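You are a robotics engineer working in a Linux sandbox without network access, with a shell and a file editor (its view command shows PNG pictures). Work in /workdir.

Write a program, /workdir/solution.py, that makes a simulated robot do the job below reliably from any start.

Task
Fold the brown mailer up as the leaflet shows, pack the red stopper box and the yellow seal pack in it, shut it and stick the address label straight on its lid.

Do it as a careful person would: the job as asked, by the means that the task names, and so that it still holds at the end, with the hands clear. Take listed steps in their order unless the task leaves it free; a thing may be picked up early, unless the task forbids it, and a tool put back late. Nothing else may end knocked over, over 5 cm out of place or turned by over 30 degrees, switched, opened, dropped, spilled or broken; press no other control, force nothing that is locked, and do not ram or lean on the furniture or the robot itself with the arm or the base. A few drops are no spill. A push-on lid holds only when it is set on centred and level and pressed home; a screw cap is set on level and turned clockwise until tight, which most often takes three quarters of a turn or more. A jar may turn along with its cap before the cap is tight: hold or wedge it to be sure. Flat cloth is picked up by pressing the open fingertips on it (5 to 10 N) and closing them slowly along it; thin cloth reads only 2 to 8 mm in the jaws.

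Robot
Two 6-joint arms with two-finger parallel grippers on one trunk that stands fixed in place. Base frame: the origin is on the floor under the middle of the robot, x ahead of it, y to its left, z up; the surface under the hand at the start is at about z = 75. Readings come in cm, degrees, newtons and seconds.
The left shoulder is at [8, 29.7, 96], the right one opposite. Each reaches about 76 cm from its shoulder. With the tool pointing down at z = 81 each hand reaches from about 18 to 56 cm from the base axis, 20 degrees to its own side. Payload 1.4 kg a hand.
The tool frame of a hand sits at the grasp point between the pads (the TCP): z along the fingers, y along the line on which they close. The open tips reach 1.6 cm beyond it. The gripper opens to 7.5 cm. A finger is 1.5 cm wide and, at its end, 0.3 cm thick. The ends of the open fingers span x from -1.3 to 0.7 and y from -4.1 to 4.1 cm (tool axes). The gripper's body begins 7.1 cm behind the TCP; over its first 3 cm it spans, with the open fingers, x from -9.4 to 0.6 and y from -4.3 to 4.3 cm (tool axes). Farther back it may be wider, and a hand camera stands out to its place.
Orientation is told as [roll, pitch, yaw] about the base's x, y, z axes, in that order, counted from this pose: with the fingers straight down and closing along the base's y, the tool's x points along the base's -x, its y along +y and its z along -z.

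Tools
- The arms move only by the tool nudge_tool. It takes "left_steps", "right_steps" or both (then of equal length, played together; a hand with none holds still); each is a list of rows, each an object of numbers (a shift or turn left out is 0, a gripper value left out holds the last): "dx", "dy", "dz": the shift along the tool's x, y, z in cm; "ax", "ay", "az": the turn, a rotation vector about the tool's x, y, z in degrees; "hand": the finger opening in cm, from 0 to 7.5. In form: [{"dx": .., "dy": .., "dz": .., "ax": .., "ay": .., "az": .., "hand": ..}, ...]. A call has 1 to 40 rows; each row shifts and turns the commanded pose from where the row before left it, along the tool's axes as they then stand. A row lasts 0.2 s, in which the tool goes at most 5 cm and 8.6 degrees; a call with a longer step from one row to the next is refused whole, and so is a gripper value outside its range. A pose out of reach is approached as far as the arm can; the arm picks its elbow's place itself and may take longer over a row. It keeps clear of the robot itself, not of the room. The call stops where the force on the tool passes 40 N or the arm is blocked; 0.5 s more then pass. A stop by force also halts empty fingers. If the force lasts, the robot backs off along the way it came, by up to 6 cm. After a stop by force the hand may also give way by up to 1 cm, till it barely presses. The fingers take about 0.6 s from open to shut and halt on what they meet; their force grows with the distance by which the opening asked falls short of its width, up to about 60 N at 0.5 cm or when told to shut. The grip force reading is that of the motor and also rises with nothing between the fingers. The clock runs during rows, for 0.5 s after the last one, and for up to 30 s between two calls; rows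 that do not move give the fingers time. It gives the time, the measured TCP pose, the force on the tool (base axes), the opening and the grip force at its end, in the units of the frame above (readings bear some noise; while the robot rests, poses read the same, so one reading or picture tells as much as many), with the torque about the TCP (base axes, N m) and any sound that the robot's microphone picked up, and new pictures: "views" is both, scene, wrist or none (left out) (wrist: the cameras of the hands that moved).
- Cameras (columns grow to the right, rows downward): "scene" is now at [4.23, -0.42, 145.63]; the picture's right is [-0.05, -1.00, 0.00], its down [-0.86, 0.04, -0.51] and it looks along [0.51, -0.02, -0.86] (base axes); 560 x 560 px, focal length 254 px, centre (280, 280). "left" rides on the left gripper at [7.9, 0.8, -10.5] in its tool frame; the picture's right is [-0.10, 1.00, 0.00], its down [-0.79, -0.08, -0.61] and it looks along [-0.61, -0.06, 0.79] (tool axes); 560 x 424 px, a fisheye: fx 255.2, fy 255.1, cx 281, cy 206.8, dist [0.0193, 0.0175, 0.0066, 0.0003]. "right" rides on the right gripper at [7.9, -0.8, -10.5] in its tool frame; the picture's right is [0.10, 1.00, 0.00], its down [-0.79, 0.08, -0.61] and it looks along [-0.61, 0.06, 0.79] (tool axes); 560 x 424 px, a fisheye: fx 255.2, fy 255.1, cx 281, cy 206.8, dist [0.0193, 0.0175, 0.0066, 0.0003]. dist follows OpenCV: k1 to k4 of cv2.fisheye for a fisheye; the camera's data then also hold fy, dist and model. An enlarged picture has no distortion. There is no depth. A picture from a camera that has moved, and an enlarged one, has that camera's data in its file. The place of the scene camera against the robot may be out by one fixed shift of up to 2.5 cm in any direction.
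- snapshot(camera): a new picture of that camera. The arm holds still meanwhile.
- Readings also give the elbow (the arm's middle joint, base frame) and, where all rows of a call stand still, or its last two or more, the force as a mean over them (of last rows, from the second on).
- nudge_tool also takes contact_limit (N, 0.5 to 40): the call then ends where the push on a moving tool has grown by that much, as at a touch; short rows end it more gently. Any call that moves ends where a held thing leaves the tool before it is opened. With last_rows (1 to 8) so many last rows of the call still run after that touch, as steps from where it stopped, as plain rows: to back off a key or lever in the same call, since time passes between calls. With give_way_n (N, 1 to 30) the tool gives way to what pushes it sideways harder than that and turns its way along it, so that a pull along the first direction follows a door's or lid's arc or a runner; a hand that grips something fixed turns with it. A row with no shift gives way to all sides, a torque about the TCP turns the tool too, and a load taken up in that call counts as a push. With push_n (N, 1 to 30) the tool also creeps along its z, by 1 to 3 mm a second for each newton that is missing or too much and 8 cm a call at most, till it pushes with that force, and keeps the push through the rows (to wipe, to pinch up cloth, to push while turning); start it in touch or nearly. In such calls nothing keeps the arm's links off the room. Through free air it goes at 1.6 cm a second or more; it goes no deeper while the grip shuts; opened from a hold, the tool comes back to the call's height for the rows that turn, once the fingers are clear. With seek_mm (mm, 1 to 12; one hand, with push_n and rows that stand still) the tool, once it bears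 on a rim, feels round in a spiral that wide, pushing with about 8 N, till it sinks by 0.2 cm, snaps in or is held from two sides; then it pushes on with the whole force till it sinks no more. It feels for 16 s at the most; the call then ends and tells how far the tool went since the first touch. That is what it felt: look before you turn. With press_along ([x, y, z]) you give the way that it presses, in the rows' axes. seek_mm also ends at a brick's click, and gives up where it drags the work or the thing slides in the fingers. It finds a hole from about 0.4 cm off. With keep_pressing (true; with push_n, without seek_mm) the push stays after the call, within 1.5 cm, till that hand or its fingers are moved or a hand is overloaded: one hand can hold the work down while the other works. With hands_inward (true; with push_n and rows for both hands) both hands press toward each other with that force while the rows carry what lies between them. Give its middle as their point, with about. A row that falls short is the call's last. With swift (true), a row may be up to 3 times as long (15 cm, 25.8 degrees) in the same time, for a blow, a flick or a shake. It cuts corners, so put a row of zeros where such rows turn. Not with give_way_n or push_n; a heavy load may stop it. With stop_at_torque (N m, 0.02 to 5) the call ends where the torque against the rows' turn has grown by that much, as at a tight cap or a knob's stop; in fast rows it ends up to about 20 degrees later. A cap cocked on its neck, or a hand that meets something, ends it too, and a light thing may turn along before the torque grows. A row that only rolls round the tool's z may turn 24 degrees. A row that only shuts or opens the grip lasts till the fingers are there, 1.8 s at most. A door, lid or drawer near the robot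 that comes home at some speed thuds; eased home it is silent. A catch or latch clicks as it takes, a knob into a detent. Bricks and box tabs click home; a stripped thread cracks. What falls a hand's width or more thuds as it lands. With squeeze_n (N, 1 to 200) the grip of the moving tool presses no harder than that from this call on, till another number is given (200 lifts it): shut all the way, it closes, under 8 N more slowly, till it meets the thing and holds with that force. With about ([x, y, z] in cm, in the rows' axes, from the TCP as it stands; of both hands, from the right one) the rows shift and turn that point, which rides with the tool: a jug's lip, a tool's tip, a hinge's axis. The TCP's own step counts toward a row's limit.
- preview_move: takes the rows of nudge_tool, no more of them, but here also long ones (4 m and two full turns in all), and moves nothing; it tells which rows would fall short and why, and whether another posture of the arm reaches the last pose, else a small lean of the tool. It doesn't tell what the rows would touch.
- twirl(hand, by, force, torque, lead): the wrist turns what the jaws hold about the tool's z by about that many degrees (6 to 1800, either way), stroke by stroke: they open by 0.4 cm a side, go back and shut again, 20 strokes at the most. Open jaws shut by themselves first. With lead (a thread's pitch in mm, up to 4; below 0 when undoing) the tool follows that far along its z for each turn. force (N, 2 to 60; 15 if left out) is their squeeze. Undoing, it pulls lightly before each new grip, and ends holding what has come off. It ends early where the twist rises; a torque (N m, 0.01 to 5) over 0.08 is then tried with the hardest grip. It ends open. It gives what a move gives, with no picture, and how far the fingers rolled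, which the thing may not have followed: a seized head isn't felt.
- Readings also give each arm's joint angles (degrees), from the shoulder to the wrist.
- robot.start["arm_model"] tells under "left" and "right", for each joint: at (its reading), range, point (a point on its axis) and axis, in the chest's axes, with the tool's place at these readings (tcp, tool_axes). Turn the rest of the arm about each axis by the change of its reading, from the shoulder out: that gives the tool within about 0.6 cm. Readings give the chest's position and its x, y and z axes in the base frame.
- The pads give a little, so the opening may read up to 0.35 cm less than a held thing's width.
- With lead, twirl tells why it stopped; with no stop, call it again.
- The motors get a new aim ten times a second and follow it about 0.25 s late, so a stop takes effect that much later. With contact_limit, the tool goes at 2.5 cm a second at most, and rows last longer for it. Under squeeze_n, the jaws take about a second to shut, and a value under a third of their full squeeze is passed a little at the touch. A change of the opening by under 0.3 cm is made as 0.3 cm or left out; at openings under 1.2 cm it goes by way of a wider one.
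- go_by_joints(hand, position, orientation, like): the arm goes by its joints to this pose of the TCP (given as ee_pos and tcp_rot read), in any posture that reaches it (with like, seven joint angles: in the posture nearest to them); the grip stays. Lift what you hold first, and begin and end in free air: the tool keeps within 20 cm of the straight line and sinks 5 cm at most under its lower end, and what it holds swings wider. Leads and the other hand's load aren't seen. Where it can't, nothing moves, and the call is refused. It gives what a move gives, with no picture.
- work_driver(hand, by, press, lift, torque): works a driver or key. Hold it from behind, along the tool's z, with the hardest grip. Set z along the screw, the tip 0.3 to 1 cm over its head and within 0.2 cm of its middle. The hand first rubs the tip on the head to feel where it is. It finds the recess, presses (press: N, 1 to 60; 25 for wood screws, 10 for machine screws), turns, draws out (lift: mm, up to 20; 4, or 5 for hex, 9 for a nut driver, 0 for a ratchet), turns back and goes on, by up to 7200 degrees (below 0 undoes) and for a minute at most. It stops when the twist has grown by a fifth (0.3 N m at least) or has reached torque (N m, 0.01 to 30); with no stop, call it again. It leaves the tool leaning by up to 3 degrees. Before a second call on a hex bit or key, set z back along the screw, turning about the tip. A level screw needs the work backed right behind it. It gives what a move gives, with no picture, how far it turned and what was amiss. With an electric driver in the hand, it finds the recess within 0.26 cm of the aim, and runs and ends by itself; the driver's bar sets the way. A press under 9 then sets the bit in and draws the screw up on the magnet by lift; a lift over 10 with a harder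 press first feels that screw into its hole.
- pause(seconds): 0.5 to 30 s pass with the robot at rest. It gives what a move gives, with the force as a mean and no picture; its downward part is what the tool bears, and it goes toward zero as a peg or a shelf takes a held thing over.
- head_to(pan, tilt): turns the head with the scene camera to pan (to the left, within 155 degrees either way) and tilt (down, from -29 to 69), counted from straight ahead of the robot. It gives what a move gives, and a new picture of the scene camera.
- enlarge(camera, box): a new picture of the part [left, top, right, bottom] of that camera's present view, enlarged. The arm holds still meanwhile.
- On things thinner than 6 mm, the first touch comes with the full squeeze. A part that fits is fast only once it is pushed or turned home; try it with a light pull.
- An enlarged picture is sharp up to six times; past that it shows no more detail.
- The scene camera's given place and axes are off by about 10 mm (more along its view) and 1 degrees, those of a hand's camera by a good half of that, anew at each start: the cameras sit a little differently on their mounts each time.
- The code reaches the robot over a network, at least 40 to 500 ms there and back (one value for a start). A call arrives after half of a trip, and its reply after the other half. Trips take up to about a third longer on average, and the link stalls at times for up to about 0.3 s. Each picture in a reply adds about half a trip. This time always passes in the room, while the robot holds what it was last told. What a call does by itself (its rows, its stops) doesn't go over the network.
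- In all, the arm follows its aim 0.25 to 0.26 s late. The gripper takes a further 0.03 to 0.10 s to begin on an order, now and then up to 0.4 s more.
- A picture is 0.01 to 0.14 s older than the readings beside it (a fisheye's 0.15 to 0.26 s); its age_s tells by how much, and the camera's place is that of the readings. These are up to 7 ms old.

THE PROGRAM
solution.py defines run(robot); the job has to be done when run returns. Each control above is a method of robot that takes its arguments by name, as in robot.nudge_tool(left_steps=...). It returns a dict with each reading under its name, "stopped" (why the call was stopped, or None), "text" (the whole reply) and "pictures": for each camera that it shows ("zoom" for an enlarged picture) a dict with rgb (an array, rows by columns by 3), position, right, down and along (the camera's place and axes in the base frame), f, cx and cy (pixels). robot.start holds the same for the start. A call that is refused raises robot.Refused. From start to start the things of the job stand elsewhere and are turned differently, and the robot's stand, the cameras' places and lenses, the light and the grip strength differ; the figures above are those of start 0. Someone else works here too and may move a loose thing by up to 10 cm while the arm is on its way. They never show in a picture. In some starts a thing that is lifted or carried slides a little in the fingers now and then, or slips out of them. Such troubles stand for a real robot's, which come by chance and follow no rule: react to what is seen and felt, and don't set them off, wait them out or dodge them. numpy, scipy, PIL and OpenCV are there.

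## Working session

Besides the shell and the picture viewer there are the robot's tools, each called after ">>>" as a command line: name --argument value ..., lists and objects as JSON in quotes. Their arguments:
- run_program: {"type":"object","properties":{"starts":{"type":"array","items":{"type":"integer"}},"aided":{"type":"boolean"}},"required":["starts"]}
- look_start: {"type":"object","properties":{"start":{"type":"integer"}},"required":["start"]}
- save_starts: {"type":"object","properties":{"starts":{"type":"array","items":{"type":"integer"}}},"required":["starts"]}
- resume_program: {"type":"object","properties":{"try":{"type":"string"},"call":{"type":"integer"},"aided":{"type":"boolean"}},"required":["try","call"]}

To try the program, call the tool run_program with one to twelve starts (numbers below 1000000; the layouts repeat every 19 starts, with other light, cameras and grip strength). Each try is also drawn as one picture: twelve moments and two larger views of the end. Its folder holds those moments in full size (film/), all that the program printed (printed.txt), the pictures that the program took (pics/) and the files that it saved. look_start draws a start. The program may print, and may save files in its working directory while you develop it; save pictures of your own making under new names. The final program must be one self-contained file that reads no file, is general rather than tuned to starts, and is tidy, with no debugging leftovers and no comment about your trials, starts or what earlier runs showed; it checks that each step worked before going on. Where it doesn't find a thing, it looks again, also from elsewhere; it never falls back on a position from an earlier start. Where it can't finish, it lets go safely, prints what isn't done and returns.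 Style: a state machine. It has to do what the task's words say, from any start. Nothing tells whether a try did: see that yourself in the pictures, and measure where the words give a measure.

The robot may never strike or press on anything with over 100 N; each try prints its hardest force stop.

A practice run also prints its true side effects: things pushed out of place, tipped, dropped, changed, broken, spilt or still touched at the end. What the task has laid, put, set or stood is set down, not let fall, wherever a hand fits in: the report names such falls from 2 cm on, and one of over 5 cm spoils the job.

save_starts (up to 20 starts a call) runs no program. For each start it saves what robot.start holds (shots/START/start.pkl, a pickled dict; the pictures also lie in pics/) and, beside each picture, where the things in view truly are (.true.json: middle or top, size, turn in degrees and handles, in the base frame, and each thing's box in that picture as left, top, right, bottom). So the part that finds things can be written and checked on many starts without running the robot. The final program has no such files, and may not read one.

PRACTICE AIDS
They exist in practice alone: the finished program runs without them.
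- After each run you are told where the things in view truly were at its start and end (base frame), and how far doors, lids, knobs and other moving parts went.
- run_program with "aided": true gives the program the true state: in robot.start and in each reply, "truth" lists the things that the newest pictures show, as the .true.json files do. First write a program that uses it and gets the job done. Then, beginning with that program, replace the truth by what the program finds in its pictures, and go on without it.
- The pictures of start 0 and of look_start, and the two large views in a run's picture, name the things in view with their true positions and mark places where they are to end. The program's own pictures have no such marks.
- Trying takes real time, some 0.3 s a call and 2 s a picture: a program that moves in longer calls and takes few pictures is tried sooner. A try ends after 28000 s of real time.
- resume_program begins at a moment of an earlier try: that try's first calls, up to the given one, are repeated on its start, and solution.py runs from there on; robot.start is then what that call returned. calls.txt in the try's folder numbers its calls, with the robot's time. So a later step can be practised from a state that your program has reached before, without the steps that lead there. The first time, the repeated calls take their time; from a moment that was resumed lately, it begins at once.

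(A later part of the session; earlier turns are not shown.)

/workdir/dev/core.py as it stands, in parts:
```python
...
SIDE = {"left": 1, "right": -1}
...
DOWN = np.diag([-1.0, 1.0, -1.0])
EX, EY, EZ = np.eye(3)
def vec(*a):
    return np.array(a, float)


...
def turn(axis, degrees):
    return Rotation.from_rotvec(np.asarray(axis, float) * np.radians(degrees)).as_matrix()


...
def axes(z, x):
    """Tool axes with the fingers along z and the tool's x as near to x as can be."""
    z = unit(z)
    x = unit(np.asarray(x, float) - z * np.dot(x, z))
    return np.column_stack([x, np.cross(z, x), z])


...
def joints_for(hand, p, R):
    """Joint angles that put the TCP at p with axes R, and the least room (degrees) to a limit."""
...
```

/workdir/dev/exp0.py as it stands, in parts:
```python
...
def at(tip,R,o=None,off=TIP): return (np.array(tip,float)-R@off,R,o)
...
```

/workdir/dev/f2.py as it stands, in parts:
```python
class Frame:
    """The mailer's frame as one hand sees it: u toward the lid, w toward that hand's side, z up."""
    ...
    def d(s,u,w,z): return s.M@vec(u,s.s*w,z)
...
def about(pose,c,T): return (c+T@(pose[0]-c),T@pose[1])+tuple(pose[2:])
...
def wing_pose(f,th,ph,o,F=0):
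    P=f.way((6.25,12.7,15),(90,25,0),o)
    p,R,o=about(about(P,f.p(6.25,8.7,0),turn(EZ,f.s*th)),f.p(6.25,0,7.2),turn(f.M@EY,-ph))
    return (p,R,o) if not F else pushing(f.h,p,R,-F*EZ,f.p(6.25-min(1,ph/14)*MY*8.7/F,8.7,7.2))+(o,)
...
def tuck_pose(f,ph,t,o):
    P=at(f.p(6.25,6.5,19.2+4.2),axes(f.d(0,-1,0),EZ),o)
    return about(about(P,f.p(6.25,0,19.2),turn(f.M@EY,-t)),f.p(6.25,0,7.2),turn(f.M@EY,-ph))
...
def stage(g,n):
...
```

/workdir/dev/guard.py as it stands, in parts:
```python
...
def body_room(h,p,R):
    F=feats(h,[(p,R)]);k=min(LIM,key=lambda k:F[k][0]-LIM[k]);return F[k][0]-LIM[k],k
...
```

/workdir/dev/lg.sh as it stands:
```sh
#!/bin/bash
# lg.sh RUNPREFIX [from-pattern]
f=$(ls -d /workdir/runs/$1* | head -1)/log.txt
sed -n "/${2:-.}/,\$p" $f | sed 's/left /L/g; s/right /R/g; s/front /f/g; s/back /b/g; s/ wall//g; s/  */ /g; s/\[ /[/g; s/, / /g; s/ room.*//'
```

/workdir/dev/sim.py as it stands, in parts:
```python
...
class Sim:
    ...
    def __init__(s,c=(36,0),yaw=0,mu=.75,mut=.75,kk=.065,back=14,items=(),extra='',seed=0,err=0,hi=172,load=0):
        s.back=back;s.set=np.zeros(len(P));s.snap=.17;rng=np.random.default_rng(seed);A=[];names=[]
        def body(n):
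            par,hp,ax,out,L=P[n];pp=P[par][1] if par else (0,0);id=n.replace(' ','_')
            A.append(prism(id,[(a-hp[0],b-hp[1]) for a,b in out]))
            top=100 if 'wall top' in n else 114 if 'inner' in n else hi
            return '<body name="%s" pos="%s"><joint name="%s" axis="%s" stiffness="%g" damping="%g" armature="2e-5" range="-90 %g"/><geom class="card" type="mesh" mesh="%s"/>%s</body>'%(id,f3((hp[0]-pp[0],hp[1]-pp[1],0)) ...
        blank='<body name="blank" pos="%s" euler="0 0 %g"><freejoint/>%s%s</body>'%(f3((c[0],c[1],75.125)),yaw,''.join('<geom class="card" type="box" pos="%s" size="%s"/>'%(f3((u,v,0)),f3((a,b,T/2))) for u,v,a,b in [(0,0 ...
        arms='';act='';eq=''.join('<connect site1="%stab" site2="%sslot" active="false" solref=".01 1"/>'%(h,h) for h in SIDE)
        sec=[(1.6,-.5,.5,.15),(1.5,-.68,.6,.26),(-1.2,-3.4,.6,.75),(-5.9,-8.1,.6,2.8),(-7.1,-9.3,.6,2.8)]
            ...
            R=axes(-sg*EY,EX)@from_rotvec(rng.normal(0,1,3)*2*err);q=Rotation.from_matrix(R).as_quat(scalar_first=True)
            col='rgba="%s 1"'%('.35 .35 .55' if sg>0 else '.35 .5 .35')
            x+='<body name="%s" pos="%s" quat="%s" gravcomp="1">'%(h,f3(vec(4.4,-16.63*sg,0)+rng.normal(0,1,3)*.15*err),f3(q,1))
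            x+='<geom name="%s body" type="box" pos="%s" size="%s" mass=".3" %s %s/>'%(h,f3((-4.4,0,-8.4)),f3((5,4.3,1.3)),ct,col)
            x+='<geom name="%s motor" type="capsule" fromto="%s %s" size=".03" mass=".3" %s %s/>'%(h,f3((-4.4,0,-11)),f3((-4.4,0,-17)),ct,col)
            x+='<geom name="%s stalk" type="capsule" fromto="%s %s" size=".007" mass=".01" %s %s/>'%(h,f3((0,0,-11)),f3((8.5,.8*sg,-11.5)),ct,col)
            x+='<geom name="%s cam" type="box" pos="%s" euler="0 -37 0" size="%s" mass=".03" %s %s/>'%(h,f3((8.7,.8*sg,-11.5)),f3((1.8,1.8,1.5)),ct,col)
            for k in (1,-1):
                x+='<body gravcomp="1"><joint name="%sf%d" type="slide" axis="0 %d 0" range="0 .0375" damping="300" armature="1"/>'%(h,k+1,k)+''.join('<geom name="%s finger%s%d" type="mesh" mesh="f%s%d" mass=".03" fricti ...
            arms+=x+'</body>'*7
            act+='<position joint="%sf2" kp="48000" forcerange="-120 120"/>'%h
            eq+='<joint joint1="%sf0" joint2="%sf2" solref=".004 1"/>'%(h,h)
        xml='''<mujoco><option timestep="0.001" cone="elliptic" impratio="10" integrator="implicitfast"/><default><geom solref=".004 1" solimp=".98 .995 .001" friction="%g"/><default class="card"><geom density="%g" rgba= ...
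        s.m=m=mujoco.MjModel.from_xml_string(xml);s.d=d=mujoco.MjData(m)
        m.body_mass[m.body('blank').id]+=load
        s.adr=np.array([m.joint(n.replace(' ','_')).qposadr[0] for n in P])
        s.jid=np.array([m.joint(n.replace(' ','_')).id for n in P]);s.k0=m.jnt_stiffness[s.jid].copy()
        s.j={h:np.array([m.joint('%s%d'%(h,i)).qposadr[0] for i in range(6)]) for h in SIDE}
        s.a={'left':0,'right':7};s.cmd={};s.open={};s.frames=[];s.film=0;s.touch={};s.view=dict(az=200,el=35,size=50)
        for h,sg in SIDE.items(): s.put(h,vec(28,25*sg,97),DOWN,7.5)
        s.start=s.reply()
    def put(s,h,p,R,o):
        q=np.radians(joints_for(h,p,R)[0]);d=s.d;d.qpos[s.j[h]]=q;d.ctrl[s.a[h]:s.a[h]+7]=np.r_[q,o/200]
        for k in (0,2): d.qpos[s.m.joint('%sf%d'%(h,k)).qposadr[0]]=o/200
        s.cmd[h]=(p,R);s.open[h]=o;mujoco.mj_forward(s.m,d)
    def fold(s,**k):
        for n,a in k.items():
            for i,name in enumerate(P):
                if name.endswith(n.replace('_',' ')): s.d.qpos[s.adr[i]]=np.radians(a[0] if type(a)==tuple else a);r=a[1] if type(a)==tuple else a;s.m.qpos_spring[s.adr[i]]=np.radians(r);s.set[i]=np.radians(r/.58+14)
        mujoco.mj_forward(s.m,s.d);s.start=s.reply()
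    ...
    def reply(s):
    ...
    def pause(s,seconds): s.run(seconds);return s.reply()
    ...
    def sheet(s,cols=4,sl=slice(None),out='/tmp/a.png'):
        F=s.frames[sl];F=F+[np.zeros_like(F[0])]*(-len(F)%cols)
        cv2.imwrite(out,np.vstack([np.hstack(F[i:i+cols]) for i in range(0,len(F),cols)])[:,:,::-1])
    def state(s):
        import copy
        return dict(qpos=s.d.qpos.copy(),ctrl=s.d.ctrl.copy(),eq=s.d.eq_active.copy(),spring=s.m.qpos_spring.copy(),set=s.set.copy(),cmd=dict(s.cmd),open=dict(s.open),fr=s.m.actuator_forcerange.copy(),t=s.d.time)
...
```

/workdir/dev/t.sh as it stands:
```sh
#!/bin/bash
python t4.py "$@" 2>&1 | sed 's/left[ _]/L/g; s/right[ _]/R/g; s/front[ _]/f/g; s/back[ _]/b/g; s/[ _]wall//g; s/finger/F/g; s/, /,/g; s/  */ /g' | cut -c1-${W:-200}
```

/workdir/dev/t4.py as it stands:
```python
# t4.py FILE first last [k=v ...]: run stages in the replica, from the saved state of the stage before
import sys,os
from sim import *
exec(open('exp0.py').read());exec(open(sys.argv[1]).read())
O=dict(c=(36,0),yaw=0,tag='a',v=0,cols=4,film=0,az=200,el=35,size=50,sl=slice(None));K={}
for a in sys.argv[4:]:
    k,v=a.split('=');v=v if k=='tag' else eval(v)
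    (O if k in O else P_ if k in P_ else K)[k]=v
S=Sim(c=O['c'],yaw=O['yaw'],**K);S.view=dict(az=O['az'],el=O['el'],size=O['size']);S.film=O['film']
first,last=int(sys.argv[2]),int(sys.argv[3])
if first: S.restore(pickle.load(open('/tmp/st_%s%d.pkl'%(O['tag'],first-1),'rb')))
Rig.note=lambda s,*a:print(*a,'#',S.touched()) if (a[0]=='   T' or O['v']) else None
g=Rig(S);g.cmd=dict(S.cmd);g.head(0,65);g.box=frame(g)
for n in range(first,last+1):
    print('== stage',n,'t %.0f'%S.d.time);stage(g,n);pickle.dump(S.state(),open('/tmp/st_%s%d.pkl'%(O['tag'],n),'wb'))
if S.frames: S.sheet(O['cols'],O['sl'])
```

```bash
cd /workdir/dev && for r in 024_start28 024_start47 024_start9; do ./lg.sh $r | awk '/stage 4/,/stage 5/' | cut -c1-130 | tail -n +4; done
```

```text
30 Lt 64.7 at [45.32 10.03 79.55] err [-0.06 -0.32 0.43] [-0.3 -0. 0.2] F [-1.0 0.9 0.1] o 0.2
31 Lt 68.1 at [41.12 9.38 81.56] err [1.91 -1.37 2.41] [-3.9 -4.2 1.3] F [-0.6 0.6 10.0] o 0.2
 T 32 M [35.0 0.8 75.1] -90.0 0; Lbear 92; Llid wing 1; bwall 43; Rbear 90
33 Rt 71.0 at [41.61 -8.56 81.39] err [0.12 0.12 0.48] [-0.1 -0.3 0. ] F [1.6 0.9 0.6] o 4.0
34 Rt 72.1 at [41.5 -8.72 81.26] err [0.01 -0.04 0.35] [-0.4 -0.2 0.6] F [-1.2 -1.0 1.5] o 0.2
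35 Rt 73.1 at [41.55 -8.76 81.17] err [-0.34 0.17 1.48] [0.5 0.8 0.3] F [-5.2 -3.2 5.3] o 0.2
36 Lt 74.7 at [41.03 9.6 81.49] err [-0.1 0.22 -0.06] [0.3 0.4 0.2] F [0.4 0.7 -0.5] o 3.0
37 Lt 76.7 at [33.62 19.03 89.74] err [0.11 -0.05 -0.06] [0.2 0.2 0.2] F [2.2 -2.4 0.2] o 3.0
 T 38 M [35.0 0.8 75.1] -90.0 0; Rbear 90; bwall 43; Lbear 90
39 Rt 80.2 at [41.41 -8.78 79.51] err [-0.34 0.48 0.57] [0.6 0.8 0.9] F [-0.5 2.0 3.5] o 0.2
 T 40 M [38.5 0.9 75.2] -88.0 0; Rbear 91; bwall 86; Llid wing 1
41 Rt 81.8 at [41.16 -8.8 79.26] err [1.58 1.26 2.1 ] [2.7 -3.9 -0.4] F [-0.9 0.3 6.8] o 0.2
 T 42 M [38.5 0.9 75.2] -88.0 0; Rbear 91; bwall 88; Llid wing 1
== stage 5
30 Lt 64.9 at [45.27 10.03 79.41] err [-0.11 -0.22 0.29] [-0.2 0.1 -0.1] F [-1.3 0.8 0.6] o 0.22
31 Lt 68.4 at [41.17 9.43 81.42] err [1.89 -1.33 2.39] [-3.8 -4.5 1.4] F [0.2 -1.5 8.3] o 0.22
 T 32 M [34.9 0.9 75.1] -90.0 0; Lbear 93; bwall 43; Lfear 1; Rbear 91
33 Rt 71.5 at [41.36 -8.77 81.08] err [0.01 -0.19 0.17] [0.1 -0.4 -0. ] F [0.9 -0.7 0.4] o 4.0
34 Rt 72.5 at [41.31 -8.8 81.05] err [-0.04 -0.22 0.14] [0. -0.3 0.7] F [0.2 1.0 1.3] o 0.22
35 Rt 73.6 at [41.41 -8.94 80.99] err [-0.26 0.11 1.49] [0.9 0.6 0.2] F [0.5 0.6 5.7] o 0.2
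36 Lt 75.2 at [40.93 9.63 81.33] err [-0.22 0.21 -0.07] [0.2 0.2 0.1] F [-0.2 0.1 0.4] o 3.0
37 Lt 77.3 at [33.24 19.24 89.5 ] err [-0.27 0.12 -0.13] [0. 0.4 -0.1] F [2.2 -0.6 -0.5] o 3.0
 T 38 M [34.9 0.9 75.2] -90.0 0; Rbear 89; bwall 43; Lbear 91
39 Rt 81.0 at [41.61 -8.91 79.31] err [-0.25 0.45 0.55] [0.8 0.8 0.9] F [-4.5 -0.1 7.5] o 0.2
 T 40 M [39.1 1.1 75.2] -91.0 0; Rbear 88; bwall 86
41 Rt 82.7 at [41.33 -8.87 79.05] err [1.63 1.29 2.06] [2.7 -4.2 0.1] F [-2.3 0.6 8.8] o 0.2
 T 42 M [39.1 1.1 75.2] -91.0 0; Rbear 88; bwall 88
== stage 5
84 Lt 167.7 at [48.16 9.18 79.28] err [-0.01 0.07 0.16] [-0. -0.2 0. ] F [-4.8 1.2 0.2] o 4.0
85 Lt 168.7 at [47.89 9.09 79.05] err [-0.28 -0.02 -0.07] [-0.5 0.5 0.2] F [0.9 -0.5 0.2] o 0.2
86 Lt 172.3 at [44.13 9.13 81.03] err [2.13 -1.26 2.62] [-4.2 -4.9 1.3] F [-0.4 -0.9 8.7] o 0.2
 T 87 M [36.8 1.3 75.1] -96.0 0; Lbear 92; Llid wing 1; bwall 44; Lfear 103; fwall 80; Rbear 90
88 Rt 175.3 at [42.34 -9.04 81.38] err [0.14 -0.24 0.47] [-0.1 -0.6 0.2] F [0.3 0.1 1.4] o 4.0
89 Rt 176.3 at [42.36 -9.08 81.39] err [0.16 -0.28 0.48] [-0.1 -0.6 0.6] F [0.5 0.8 -0.3] o 0.2
90 Rt 177.3 at [42.47 -9.3 81.34] err [-0.23 0.12 1.55] [1.3 0.6 0.3] F [0.9 1.8 5.4] o 0.2
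91 Lt 179.0 at [44.26 9.11 81.13] err [0.13 -0.02 0.11] [-0.4 -0.1 0.2] F [0.6 0.2 0.4] o 3.0
92 Lt 181.1 at [37.34 19.8 89.12] err [-0.23 0.11 -0.15] [-0.1 -0. 0.3] F [2.0 -0.9 0.2] o 3.0
 T 93 M [36.9 1.3 75.2] -96.0 0; Rbear 88; bwall 44; Rfear 8; Lfear 103
94 Rt 184.7 at [40.57 -8.97 79.77] err [-0.12 0.59 0.66] [0.8 0.6 1.2] F [-2.7 0.9 6.9] o 0.2
 T 95 M [39.1 1.2 75.2] -96.0 0; Rbear 88; Rfear 8; bwall 86; Llid wing 1; fwall 80; Lfear 103
96 Rt 186.3 at [40.31 -8.97 79.52] err [1.67 1.23 2.02] [2.5 -4.1 -0.1] F [-2.8 0.9 9.4] o 0.2
 T 97 M [39.1 1.2 75.2] -96.0 0; Rbear 88; Rfear 8; bwall 88; Llid wing 1; fwall 80; Lfear 103
== stage 5
```

```bash
cd /workdir/dev && sed -i 's/friction="%g .003 .0001" condim="4"/friction="%g .01 .0001" condim="4"/' sim.py && sed -i 's/<option timestep="0.001" cone="elliptic" impratio="10"/<option timestep="0.001" cone="elliptic" impratio="40"/' sim.py && time W=260 ./t.sh f2.py 4 6 tag=d az=200 el=40 size=55 cols=6 
```

```text
== stage 4 t 148
 T 4 M [37.4,0.1,75.1] -89 0; fwall 91; bwall 37; lid -1; Lfear 84; Lbear 90; Rfear 84; Rbear 91 # LFa|Lbear 14,LFb|Lbear 18
 T 10 M [37.4,0.2,75.1] -89 0; fwall 91; bwall 36; lid -1; Lfear 84; Lbear 91; Rfear 84; Rbear 90 # LFa|Lbear 13,LFb|Lbear 13,RFa|Rbear 15,RFb|Rbear 18
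 T 12 M [38.1,0.1,75.1] -85 0; fwall 91; bwall 85; Lfear 84; Lbear 91; Rfear 84; Rbear 93 # RFa|Rbear 19,RFb|Rbear 22
 T 14 M [38.2,0.1,75.1] -84 0; fwall 91; bwall 88; Lfear 84; Lbear 91; Rfear 84; Rbear 93 # RFa|Rbear 13,RFb|Rbear 18
== stage 5 t 168
 T 19 M [38.5,0.3,75.4] -85 2; fwall 91; bwall 88; Lfear 84; Lbear 91; Louter 11; Lwall top 7; Linner 7; Rfear 84; Rbear 93; Router 2 # RFa|Rbear 16,RFb|Rbear 24,LFb|Linner 4
 T 21 M [38.4,-0.1,75.1] -84 0; fwall 90; bwall 88; Lfear 90; Lbear 93; Louter 91; Lwall top 97; Linner 12; Rfear 84; Rbear 94 # RFa|Rbear 15,RFb|Rbear 20,LFb|Linner 6,LFa|Linner 6,LFa|Louter 7
 T 24 M [38.4,-0.3,75.1] -83 0; fwall 91; bwall 88; Lfear 89; Lbear 89; Louter 89; Lwall top 72; Linner 108; Rfear 84; Rbear 95 # RFa|Rbear 15,RFb|Rbear 18,LFa|Louter 39,LFa|Linner 54,LFb|Louter 25,LFb|Linner 25
 T 27 M [38.4,-0.3,75.1] -83 0; fwall 91; bwall 88; Lfear 89; Lbear 89; Louter 90; Lwall top 73; Linner 107; Rfear 84; Rbear 95 # RFa|Rbear 15,RFb|Rbear 24,Lbody|Lwall_top 15
== stage 6 t 190
 T 32 M [41.9,7.7,75.2] -83 0; fwall 91; bwall 81; Lfear 89; Lbear 90; Louter 89; Lwall top 80; Linner 100; Rfear 84; Rbear 91 # RFa|Rbear 14,RFb|Rbear 24,Lbody|Lwall_top 15,LFa|Linner 23,LFa|Louter 9,LFb|Louter 10,LFb|Linner 8,CLICK|L1
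 T 38 M [42.0,8.0,75.5] -83 0; fwall 91; bwall 81; Lfear 89; Lbear 90; Louter 89; Lwall top 81; Linner 100; Rfear 84; Rbear 91; Router 11; Rwall top 6; Rinner 6 # LFa|Louter 6,LFb|Louter 11,LFa|Linner 8,LFb|Linner 8,RFa|Rinner 1
 T 40 M [41.9,8.6,75.2] -83 0; fwall 90; bwall 82; Lfear 89; Lbear 90; Louter 90; Lwall top 81; Linner 99; Rfear 90; Rbear 91; Router 91; Rwall top 79; Rinner 26 # LFa|Louter 9,LFb|Louter 17,LFa|Linner 7,LFb|Linner 6,RFa|Rinner 10,RFb|Rinner 9,RFa|Router 7
 T 43 M [41.9,8.7,75.2] -83 0; fwall 90; bwall 82; Lfear 90; Lbear 91; Louter 91; Lwall top 82; Linner 98; Rfear 89; Rbear 90; Router 90; Rwall top 70; Rinner 110 # LFa|Louter 9,LFb|Louter 17,LFa|Linner 7,LFb|Linner 6,RFa|Router 40,RFa|Rinner 54,RFb|Router 24,
 T 46 M [42.2,8.3,75.2] -82 1; fwall 90; bwall 82; Lfear 89; Lbear 89; Louter 89; Lwall top 83; Linner 98; Rfear 89; Rbear 89; Router 89; Rwall top 79; Rinner 92 # LFa|Louter 8,LFb|Louter 10,LFa|Linner 7,LFb|Linner 7,RFa|Rinner 3,RFb|Router 5,Rbody|Rwall_top 1
 T 52 M [39.7,-5.1,81.9] -82 25; fwall 90; bwall 82; Lfear 89; Lbear 90; Louter 89; Lwall top 84; Linner 95; Rfear 89; Rbear 88; Router 88; Rwall top 66; Rinner 93 # LFa|Louter 9,LFb|Louter 13,LFa|Linner 7,LFb|Linner 7,RFb|Router 4,Rbody|Rwall_top 11,RFa|Rinne
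real	0m55.376s
user	0m55.361s
sys	0m0.144s
```

```bash
cd /workdir/dev && ./lg.sh 026_start28 | grep " T " | tail -4 | cut -c1-220; sed -i 's/s.snap=.17/s.snap=.22/' sim.py && time W=330 ./t.sh f2.py 6 9 tag=d az=235 el=25 size=48 cols=6 sl='slice(5,None)' | sed 's/Lfear.*Llid wing/..Llid wing/; s/Rfear.*Rlid wing/..Rlid wing/; s/Lfear.*Rinner [0-9]*//' | tail -n +6
```

```text
 T 111 shut 5 [('outer' 90.4) ('wall top' 91.3) ('inner' 89.0) ('bear' 90.0)] 88.8 o 1.5
 T 113 open [('outer' 89.8) ('wall top' 91.2) ('inner' 88.2) ('bear' 89.6)] 88.8 o 2.2
 T 115 off [('outer' 89.6) ('wall top' 91.2) ('inner' 88.2) ('bear' 89.5)] 88.9 o 2.2
 T 120 M [39.8 10.0 75.1] -89.0 0; Lwall top 90; Llid wing 1; Lfear 1; Louter 90; Linner 90; Lbear 90; bwall 89; Rfear 1
 T 19 M [42.2,8.4,75.2] -82 1; fwall 90; bwall 82; ,RFb|Router 5,Rbody|Rwall_top 11
 T 25 M [39.7,-5.0,81.9] -82 25; fwall 90; bwall 82; ,RFa|Router 3
== stage 7 t 229
 T 29 M [40.3,-8.8,75.1] -79 0; fwall 90; bwall 82; lid 4; tuck flap -3; ,LFb|tuck_flap 1,RFa|Rwall_top 1,RFb|tuck_flap 13,RFa|Rlid_wing 60
 T 31 M [51.6,-4.4,75.1] -148 0; fwall 90; bwall 81; lid 13; Lfear 89; Lbear 90; Louter 89; Lwall top 81; Linner 98; ..Rlid wing 29 # RFb|tuck_flap 8,RFa|Rlid_wing 69
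 T 33 M [55.2,-7.8,78.1] -175 18; fwall 90; bwall 81; lid 45; Lfear 89; Lbear 90; Louter 89; Lwall top 79; Linner 99; ..Rlid wing 16 # RFa|Rlid_wing 79
 T 36 M [53.2,-10.8,77.5] -195 14; fwall 90; bwall 81; lid 20; Lfear 89; Lbear 90; Louter 89; Lwall top 81; Linner 98; ..Rlid wing 9 # RFa|Rlid_wing 9,!GUARD left|cam-deck 22
 T 41 M [54.9,-14.0,75.1] -177 0; fwall 90; bwall 81; lid 18; Lfear 89; Lbear 90; Louter 89; Lwall top 82; Linner 96; ..Rlid wing 9 # !GUARD left|cam-deck 34,RFa|Rlid_wing 1,RFb|Rlid_wing 2
== stage 8 t 264
 T 43 M [58.9,-11.2,75.1] -188 0; fwall 90; bwall 82; lid 18; Lfear 89; Lbear 90; Louter 89; Lwall top 83; Linner 96; ..Rlid wing 9 # RFb|Rlid_wing 1,RFa|Rlid_wing 1
real	0m31.944s
user	0m31.555s
sys	0m0.147s
```

View /tmp/a.png

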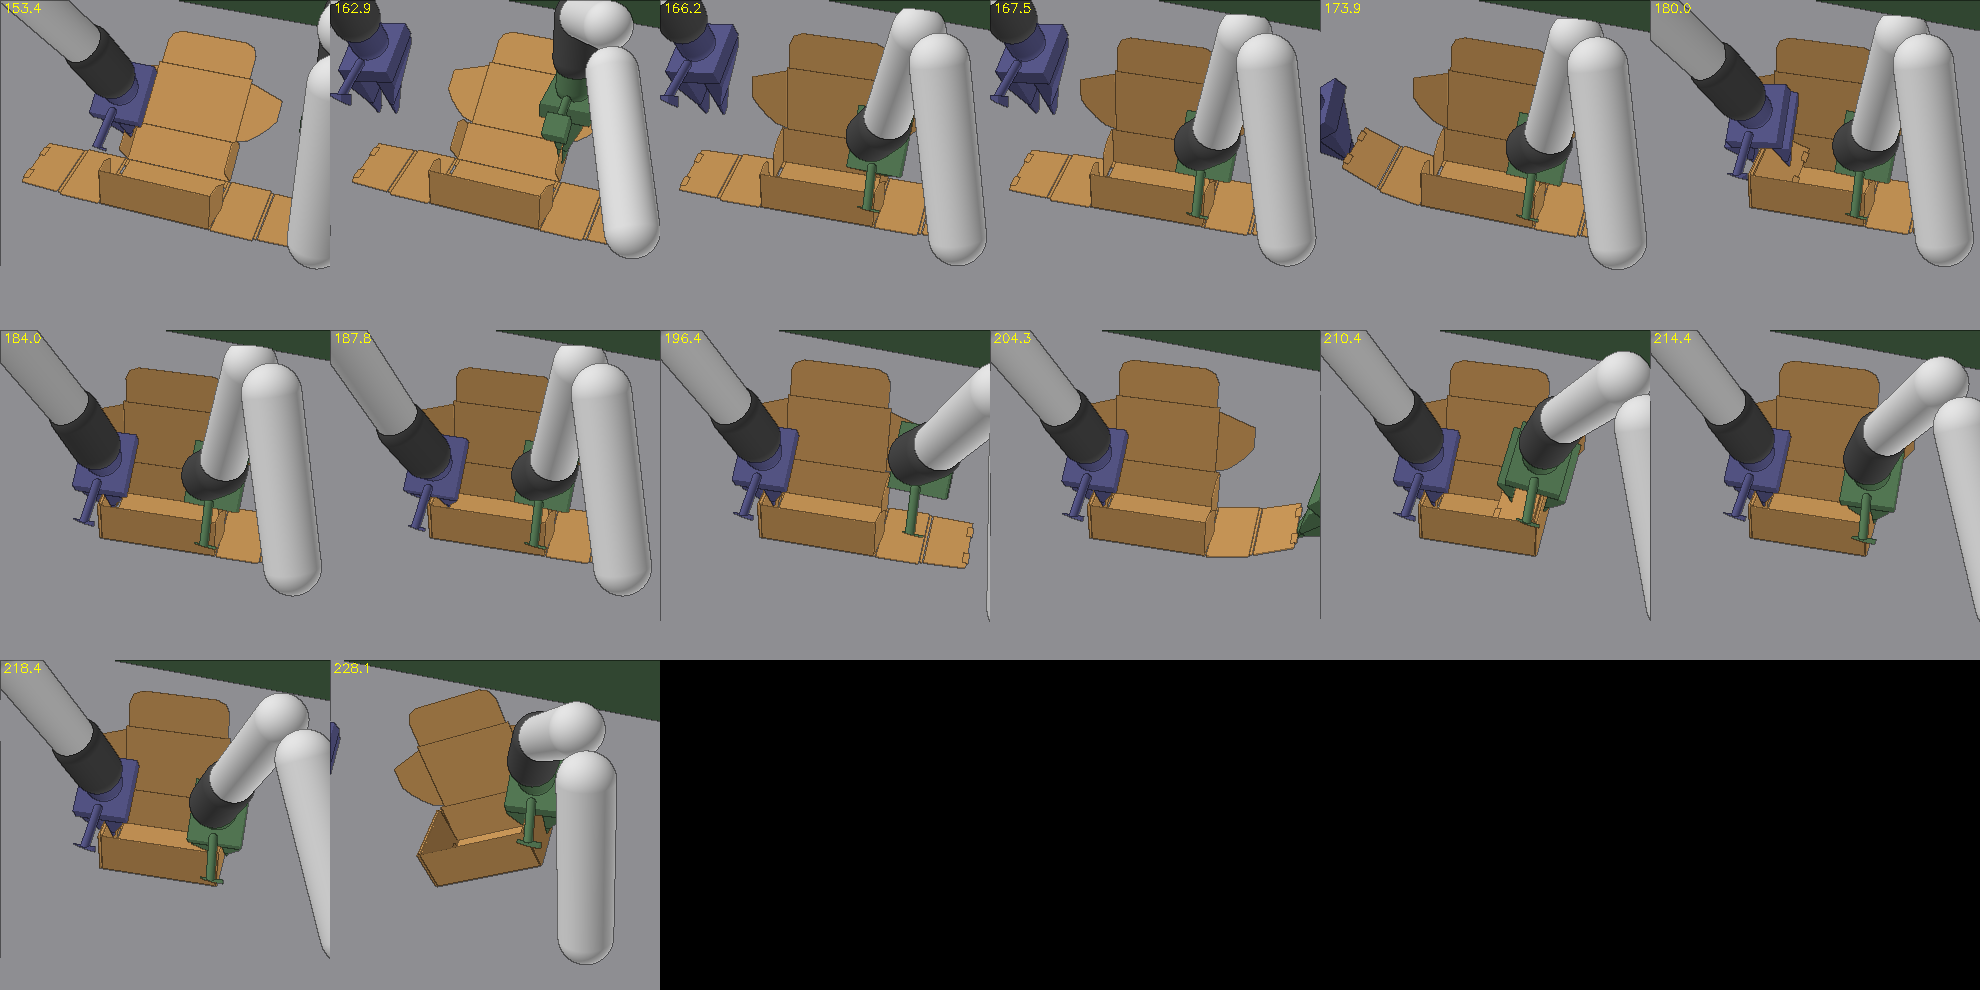

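```bash
cd /workdir/dev && python - <<'E'
s=open('t4.py').read()
s=s.replace("if first: S.restore","""if O['tag'][0]=='p' and first==7:
    S.fold(front_wall=(89,85),back_wall=(89,60),ear=(90,88),outer_wall=(90,44),wall_top=(90,50),inner_wall=(90,54));S.d.eq_active[:2]=1
    for h,k in SIDE.items(): S.put(h,vec(O['c'][0]-4,O['c'][1]+20*k,90),turn(EY,-30)@DOWN,3)
    S.pause(1);S.start=S.reply()
elif first: S.restore""")
open('t4.py','w').write(s)
E
cat > flt.sh <<'E'
sed -E 's/ [LR](fear|bear|outer|wall top|inner) (8[5-9]|9[0-5]);?//g; s/ [fb]wall (8[5-9]|9[0-5]);?//g'
E
chmod +x flt.sh; time W=400 ./t.sh f2.py 7 9 tag=p c='(42,7)' az=235 el=25 size=48 cols=6 | ./flt.sh
```

```text
== stage 7 t 1
 T 5 M [42.0,7.0,75.6] -90 5; bwall 83; lid 2; # LFa|Llid_wing 10,RFa|Rlid_wing 11,LFb|Llid_wing 9,RFb|Rlid_wing 9
 T 7 M [40.4,6.9,75.1] -89 0; bwall 84; lid 4; tuck flap -9; Llid wing 93; Rlid wing 95 # LFa|Llid_wing 15,LFb|Llid_wing 19,RFa|Rlid_wing 16,RFb|Rlid_wing 18,LFb|tuck_flap 2,RFb|tuck_flap 2
 T 9 M [40.5,7.0,75.1] -90 0; lid 54; tuck flap -9; Llid wing 93; Rlid wing 94 # LFb|tuck_flap 3,LFa|Llid_wing 15,LFb|Llid_wing 16,RFa|Rlid_wing 18,RFb|Rlid_wing 30,RFb|tuck_flap 3
 T 12 M [39.6,7.0,75.1] -90 0; lid 50; Llid wing 87; Rlid wing 87 # LFb|tuck_flap 3,LFa|Llid_wing 11,LFb|Llid_wing 10,RFa|Rlid_wing 9,RFb|Rlid_wing 8
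 T 17 M [39.5,7.0,75.1] -90 0; lid 48; Llid wing 87; Rlid wing 87 # !GUARD left|link-upper 7,Lbody|tuck_flap 0
== stage 8 t 37
 T 19 M [39.5,7.0,75.1] -90 0; lid 47; Llid wing 87; Rlid wing 87 # 
 T 22 M [39.5,7.0,75.1] -90 0; lid 47; Llid wing 87; Rlid wing 87 # 
real	0m26.590s
user	0m23.031s
sys	0m0.167s
```

View /tmp/a.png

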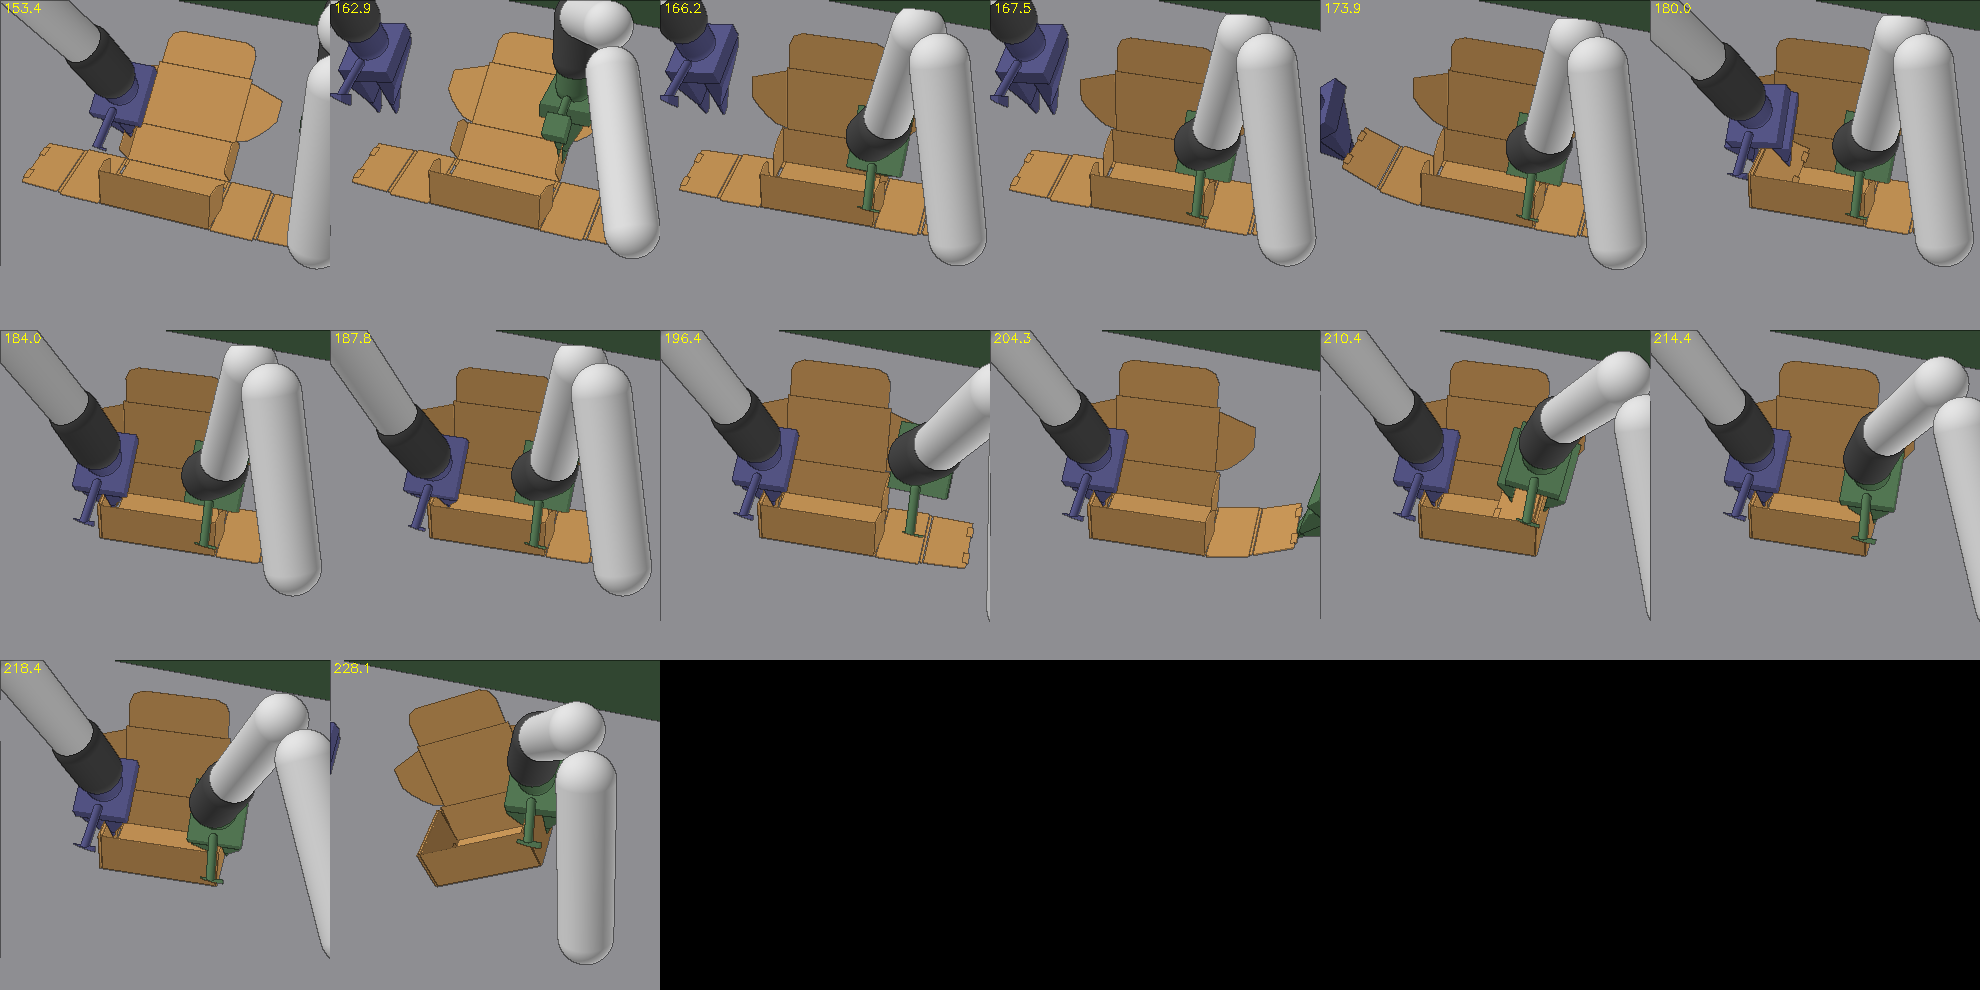

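```bash
cd /workdir/dev && python - <<'E'
s=open('t4.py').read()
a=s.index('for n in range(first')
s=s[:a]+'''try:
    for n in range(first,last+1):
        print('== stage',n,'t %.0f'%S.d.time);stage(g,n);pickle.dump(S.state(),open('/tmp/st_%s%d.pkl'%(O['tag'],n),'wb'))
finally:
    if S.frames: S.sheet(O['cols'],O['sl'])
'''
open('t4.py','w').write(s)
E
python - <<'E'
from core import *
from guard import *
exec(open('exp0.py').read());exec(open('f2.py').read())
for c in ((39.5,7),(42,7),(45,7),(42,12),(42,0)):
    f=Frame('right',vec(*c,75),np.eye(3));out=[]
    for ph,t in ((47,0),(47,25),(47,50),(47,75),(45,100),(45,115)):
        p,R,_=tuck_pose(f,ph,t,0);q,r=joints_for('right',p,R);out.append('%d:%3.0f/%2.0f'%(t,r,body_room('right',p,R)[0]))
        if c==(42,7): print(np.round(q),np.round(p))
    print(c,*out)
E
```

```text
(39.5, 7) 0:-15/ 9 25: -3/ 9 50: -3/ 7 75: -2/ 8 100: -1/ 9 115: -1/ 9
[ 20.  46. 131. -87.  20. 133.] [36. -1. 93.]
[ 20.  46. 131. -86.  20. 108.] [35. -1. 92.]
[ 20.  46. 131. -86.  20.  83.] [35. -1. 90.]
[ 20.  45. 131. -86.  20.  58.] [36. -1. 88.]
[ 20.  45. 130. -85.  20.  35.] [37. -1. 87.]
[ 20.  45. 131. -85.  20.  20.] [38. -1. 87.]
(42, 7) 0:-15/11 25:  2/11 50:  2/ 9 75:  2/11 100:  3/12 115:  3/12
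(45, 7) 0:-15/12 25:  7/14 50:  7/12 75:  7/14 100:  8/14 115:  8/14
(42, 12) 0:-15/12 25:  5/12 50:  5/ 9 75:  5/11 100:  6/12 115:  6/12
(42, 0) 0:-15/ 9 25: -2/11 50: -2/ 9 75: -1/11 100: -0/11 115: -0/11
```

```bash
cd /workdir/dev && python - <<'E'
from core import *
from guard import *
exec(open('exp0.py').read());exec(open('f2.py').read())
def tp(f,ph,t,psi,k):
    z=f.d(0,-np.cos(np.radians(psi)),-np.sin(np.radians(psi)))
    P=at(f.p(6.25,6.5,19.2+4.2),axes(z,k*EZ),0)
    return about(about(P,f.p(6.25,0,19.2),turn(f.M@EY,-t)),f.p(6.25,0,7.2),turn(f.M@EY,-ph))
for h,c in (('right',(42,7)),('left',(42,7)),('left',(42,0))):
  for k in (1,-1):
   for psi in (-30,-15,0,15,30,45):
    f=Frame(h,vec(*c,75),np.eye(3));out=[]
    for ph,t in ((40,0),(40,25),(40,50),(40,75),(40,100)):
        p,R,_=tp(f,ph,t,psi,k);q,r=joints_for(h,p,R);out.append('%d:%3.0f/%2.0f'%(t,r,body_room(h,p,R)[0]))
    print(h,c,k,psi,*out,'wrist z',round(min((p+R@vec(x,0,-z))[2] for x,z in ((-9.4,7),(-9.4,17),(10,11)))))
E
```

```text
right (42, 7) 1 -30 0:-65/ 0 25:-107/-1 50:-73/-0 75:  4/14 100: 21/16 wrist z 86
right (42, 7) 1 -15 0:-57/ 4 25:-41/ 8 50:  3/14 75:  7/15 100: 14/16 wrist z 83
right (42, 7) 1 0 0:-22/12 25:  3/13 50:  5/11 75:  5/11 100:  5/13 wrist z 81
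right (42, 7) 1 15 0: -2/12 25: 13/10 50: -3/ 8 75:-20/ 8 100:-32/ 9 wrist z 78
right (42, 7) 1 30 0:  4/11 25: 15/ 9 50:-11/ 4 75:-36/ 3 100:-51/ 6 wrist z 77
right (42, 7) 1 45 0:  4/11 25: 14/ 7 50:-17/ 1 75:-49/-1 100:-62/ 4 wrist z 76
right (42, 7) -1 -30 0:-102/ 6 25:-81/ 5 50:-39/ 8 75: -6/15 100:-14/14 wrist z 85
right (42, 7) -1 -15 0:-48/11 25:-46/10 50: -2/ 9 75:-38/12 100:-56/12 wrist z 83
right (42, 7) -1 0 0: 12/10 25:  1/ 8 50:-10/ 5 75:-16/ 4 100:-22/ 6 wrist z 81
right (42, 7) -1 15 0: 32/10 25: 16/ 7 50:-17/ 2 75:-37/-0 100:-45/ 3 wrist z 78
right (42, 7) -1 30 0: 35/11 25: 19/ 6 50:-20/-0 75:-47/-3 100:-56/ 2 wrist z 75
right (42, 7) -1 45 0: 43/13 25: 23/ 8 50:-17/-1 75:-51/-5 100:-60/ 1 wrist z 73
left (42, 7) 1 -30 0:-84/-2 25:-72/-0 50:-54/ 4 75:-28/ 8 100:  1/15 wrist z 86
left (42, 7) 1 -15 0:-74/-2 25:-60/ 2 50:-42/ 7 75:-21/11 100:  4/15 wrist z 83
left (42, 7) 1 0 0:-32/ 2 25:-32/ 5 50:-32/ 9 75:-32/10 100:-32/10 wrist z 81
left (42, 7) 1 15 0: 11/12 25:  9/10 50: -7/ 8 75:-49/ 8 100:-75/ 7 wrist z 78
left (42, 7) 1 30 0: 26/11 25: 21/ 7 50:-18/ 4 75:-57/ 3 100:-77/ 4 wrist z 77
left (42, 7) 1 45 0: 27/10 25: 12/ 4 50:-30/ 0 75:-68/-1 100:-82/ 2 wrist z 76
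left (42, 7) -1 -30 0:-69/ 3 25:-52/ 4 50:-34/ 6 75:-14/11 100:  9/14 wrist z 85
left (42, 7) -1 -15 0:-62/ 5 25:-43/ 6 50:-25/ 7 75: -6/11 100: 14/12 wrist z 83
left (42, 7) -1 0 0:-32/ 8 25:-23/ 8 50:-16/ 8 75:-12/ 9 100:-13/10 wrist z 81
left (42, 7) -1 15 0: 13/10 25: 13/ 4 50:-28/ 1 75:-66/-1 100:-81/ 4 wrist z 78
left (42, 7) -1 30 0: 29/10 25:  7/ 2 50:-41/-1 75:-74/-4 100:-82/ 2 wrist z 75
left (42, 7) -1 45 0: 31/10 25:  5/ 1 50:-51/-2 75:-79/-7 100:-83/-1 wrist z 73
left (42, 0) 1 -30 0:-99/-2 25:-85/-1 50:-58/ 3 75:-18/10 100: 20/16 wrist z 86
left (42, 0) 1 -15 0:-77/-0 25:-88/ 2 50:-44/ 8 75:  5/15 100:  9/16 wrist z 83
left (42, 0) 1 0 0:-22/10 25:  2/11 50:  2/11 75:  2/11 100:  2/12 wrist z 81
left (42, 0) 1 15 0: 10/11 25: 19/10 50: -7/ 8 75:-29/ 7 100:-47/ 9 wrist z 78
left (42, 0) 1 30 0: 14/10 25: 20/ 7 50:-16/ 4 75:-46/ 3 100:-63/ 6 wrist z 77
left (42, 0) 1 45 0: 13/10 25: 14/ 4 50:-26/ 1 75:-59/-1 100:-73/ 3 wrist z 76
left (42, 0) -1 -30 0:-82/ 4 25:-61/ 4 50:-35/ 7 75: -4/13 100: 12/14 wrist z 85
left (42, 0) -1 -15 0:-93/ 6 25:-67/ 6 50:-25/ 9 75:  1/12 100: -6/12 wrist z 83
left (42, 0) -1 0 0:  8/ 9 25: -2/ 7 50:-14/ 4 75:-21/ 4 100:-22/ 5 wrist z 81
left (42, 0) -1 15 0: 25/ 9 25: 14/ 4 50:-24/ 1 75:-49/-1 100:-58/ 3 wrist z 78
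left (42, 0) -1 30 0: 30/10 25: 11/ 3 50:-32/-1 75:-61/-4 100:-68/ 1 wrist z 75
left (42, 0) -1 45 0: 34/11 25: 12/ 4 50:-33/-1 75:-66/-6 100:-72/-0 wrist z 73
```

```bash
cd /workdir/dev && python top.py >/dev/null 2>&1; python - <<'E'
from core import *
from guard import *
exec(open('exp0.py').read());exec(open('f2.py').read())
def tp(f,ph,t,psi,k):
    z=f.d(0,-np.cos(np.radians(psi)),-np.sin(np.radians(psi)))
    P=at(f.p(6.25,6.5,19.2+4.2),axes(z,k*EZ),0)
    return about(about(P,f.p(6.25,0,19.2),turn(f.M@EY,-t)),f.p(6.25,0,7.2),turn(f.M@EY,-ph))
for h,c,yaw in (('right',(47,7),0),('right',(50,7),0),('right',(53,7),0),('left',(50,0),0),('left',(50,5),0),('left',(50,5),10),('left',(50,5),-10)):
   for psi in (0,):
    f=Frame(h,vec(*c,75),turn(EZ,yaw));out=[]
    for ph,t in ((45,0),(45,15),(45,25),(45,50),(45,75),(45,100)):
        p,R,_=tp(f,ph,t,psi,1);q,r=joints_for(h,p,R);out.append('%d:%3.0f'%(t,r))
    print(h,c,yaw,psi,*out,np.round(q),'| wings',[round(min(joints_for(k,*wing_pose(Frame(k,f.o,f.M),th,ph,0)[:2])[1] for k in SIDE)) for th,ph in ((0,0),(45,0),(95,0),(95,25),(95,50))])
E
```

```text
right (47, 7) 0 0 0:-17 15: -2 25:  8 50: 11 75: 11 100: 11 [ 18.  49. 118. -77.  18.  35.] | wings [-4, 38, 28, 47, 18]
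right (50, 7) 0 0 0:-17 15: -2 25:  8 50: 14 75: 14 100: 14 [ 16.  52. 110. -72.  16.  35.] | wings [-31, 25, 8, 54, 20]
right (53, 7) 0 0 0:-17 15: -2 25:  8 50: 13 75: 13 100: 13 [ 15.  56. 101. -66.  15.  35.] | wings [-57, -1, -14, 57, 24]
left (50, 0) 0 0 0:-17 15: -2 25:  5 50:  5 75:  5 100:  5 [  7.  50. 114. -74.   7.  35.] | wings [-13, 36, 33, 61, 30]
left (50, 5) 0 0 0:-17 15: -2 25: -2 50: -2 75: -2 100: -2 [  0.  50. 115. -75.   0.  35.] | wings [-25, 32, 19, 56, 23]
left (50, 5) 10 0 0:-17 15: -2 25:  5 50:  6 75:  6 100:  6 [  2.  46. 126. -82.  12.  35.] | wings [-59, 8, 12, 56, 30]
left (50, 5) -10 0 0:-72 15:-72 25:-72 50:-72 75:-72 100:-73 [   0.   96.   14.  161.   10. -145.] | wings [-39, 29, 23, 49, 19]
```

```bash
cd /workdir/dev && cat lay.py top.py | head -40; ls -la /tmp/a.png
```

```text
import json,glob,numpy as np
def layouts():
    out={}
    for s in range(19):
        T={}
        for f in glob.glob('/workdir/shots/%d/pics/*.true.json'%s):
            t=json.load(open(f));t=t if type(t)==list else t.get('things',t)
            for x in t: T[x['name']]=x
        out[s]=T
    return out
import pickle,json,glob,sys
from sim import *
def outline(c,a):
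    M=turn(EZ,a)[:2,:2];return [np.array(o)@M.T+c for o in [rect(-6.15,6.15,-9.83,9.83)]+[p[3] for p in P.values()]]
ims=[];K=3.3
for s in range(19):
    st=pickle.load(open('../shots/%d/start.pkl'%s,'rb'));c=st['pictures']['scene']
    X,Y=np.meshgrid(100-np.arange(int(95*K))/K,62-np.arange(int(122*K))/K,indexing='ij');d=np.stack([X,Y,X*0+75],-1)-c['position']
    im=cv2.remap(c['rgb'],(c['cx']+c['f']*(d@c['right'])/(d@c['along'])).astype('f'),(c['cy']+c['f']*(d@c['down'])/(d@c['along'])).astype('f'),1)
    px=lambda o:np.int32([((62-y)*K,(100-x)*K) for x,y in o])
    t=json.load(open('../shots/%d/pics/000_scene.true.json'%s));t=t if isinstance(t,list) else t['things']
    for x in t:
        if x['name']=='brown mailer':
            for o in outline(vec(*x['centre'][:2]),x['yaw']+90): cv2.polylines(im,[px(o)],True,(255,255,0))
        elif x['name'] in('red stopper box','yellow seal pack','address label'):
            a,b=x['size'][:2];cv2.polylines(im,[px(np.array(rect(-a/2,a/2,-b/2,b/2))@turn(EZ,x['yaw'])[:2,:2].T+x['centre'][:2])],True,(0,255,255))
    cv2.drawMarker(im,tuple(map(int,px([(38,0)])[0])),(0,0,255));cv2.putText(im,str(s),(5,20),0,.7,(255,0,0),2);ims.append(im)
ims.append(ims[0]*0)
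cv2.imwrite('/tmp/a.png',np.vstack([np.hstack(ims[i:i+5]) for i in range(0,20,5)])[:,:,::-1])
-rw-r--r-- 1 agent agent 3480758 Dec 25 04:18 /tmp/a.png
```

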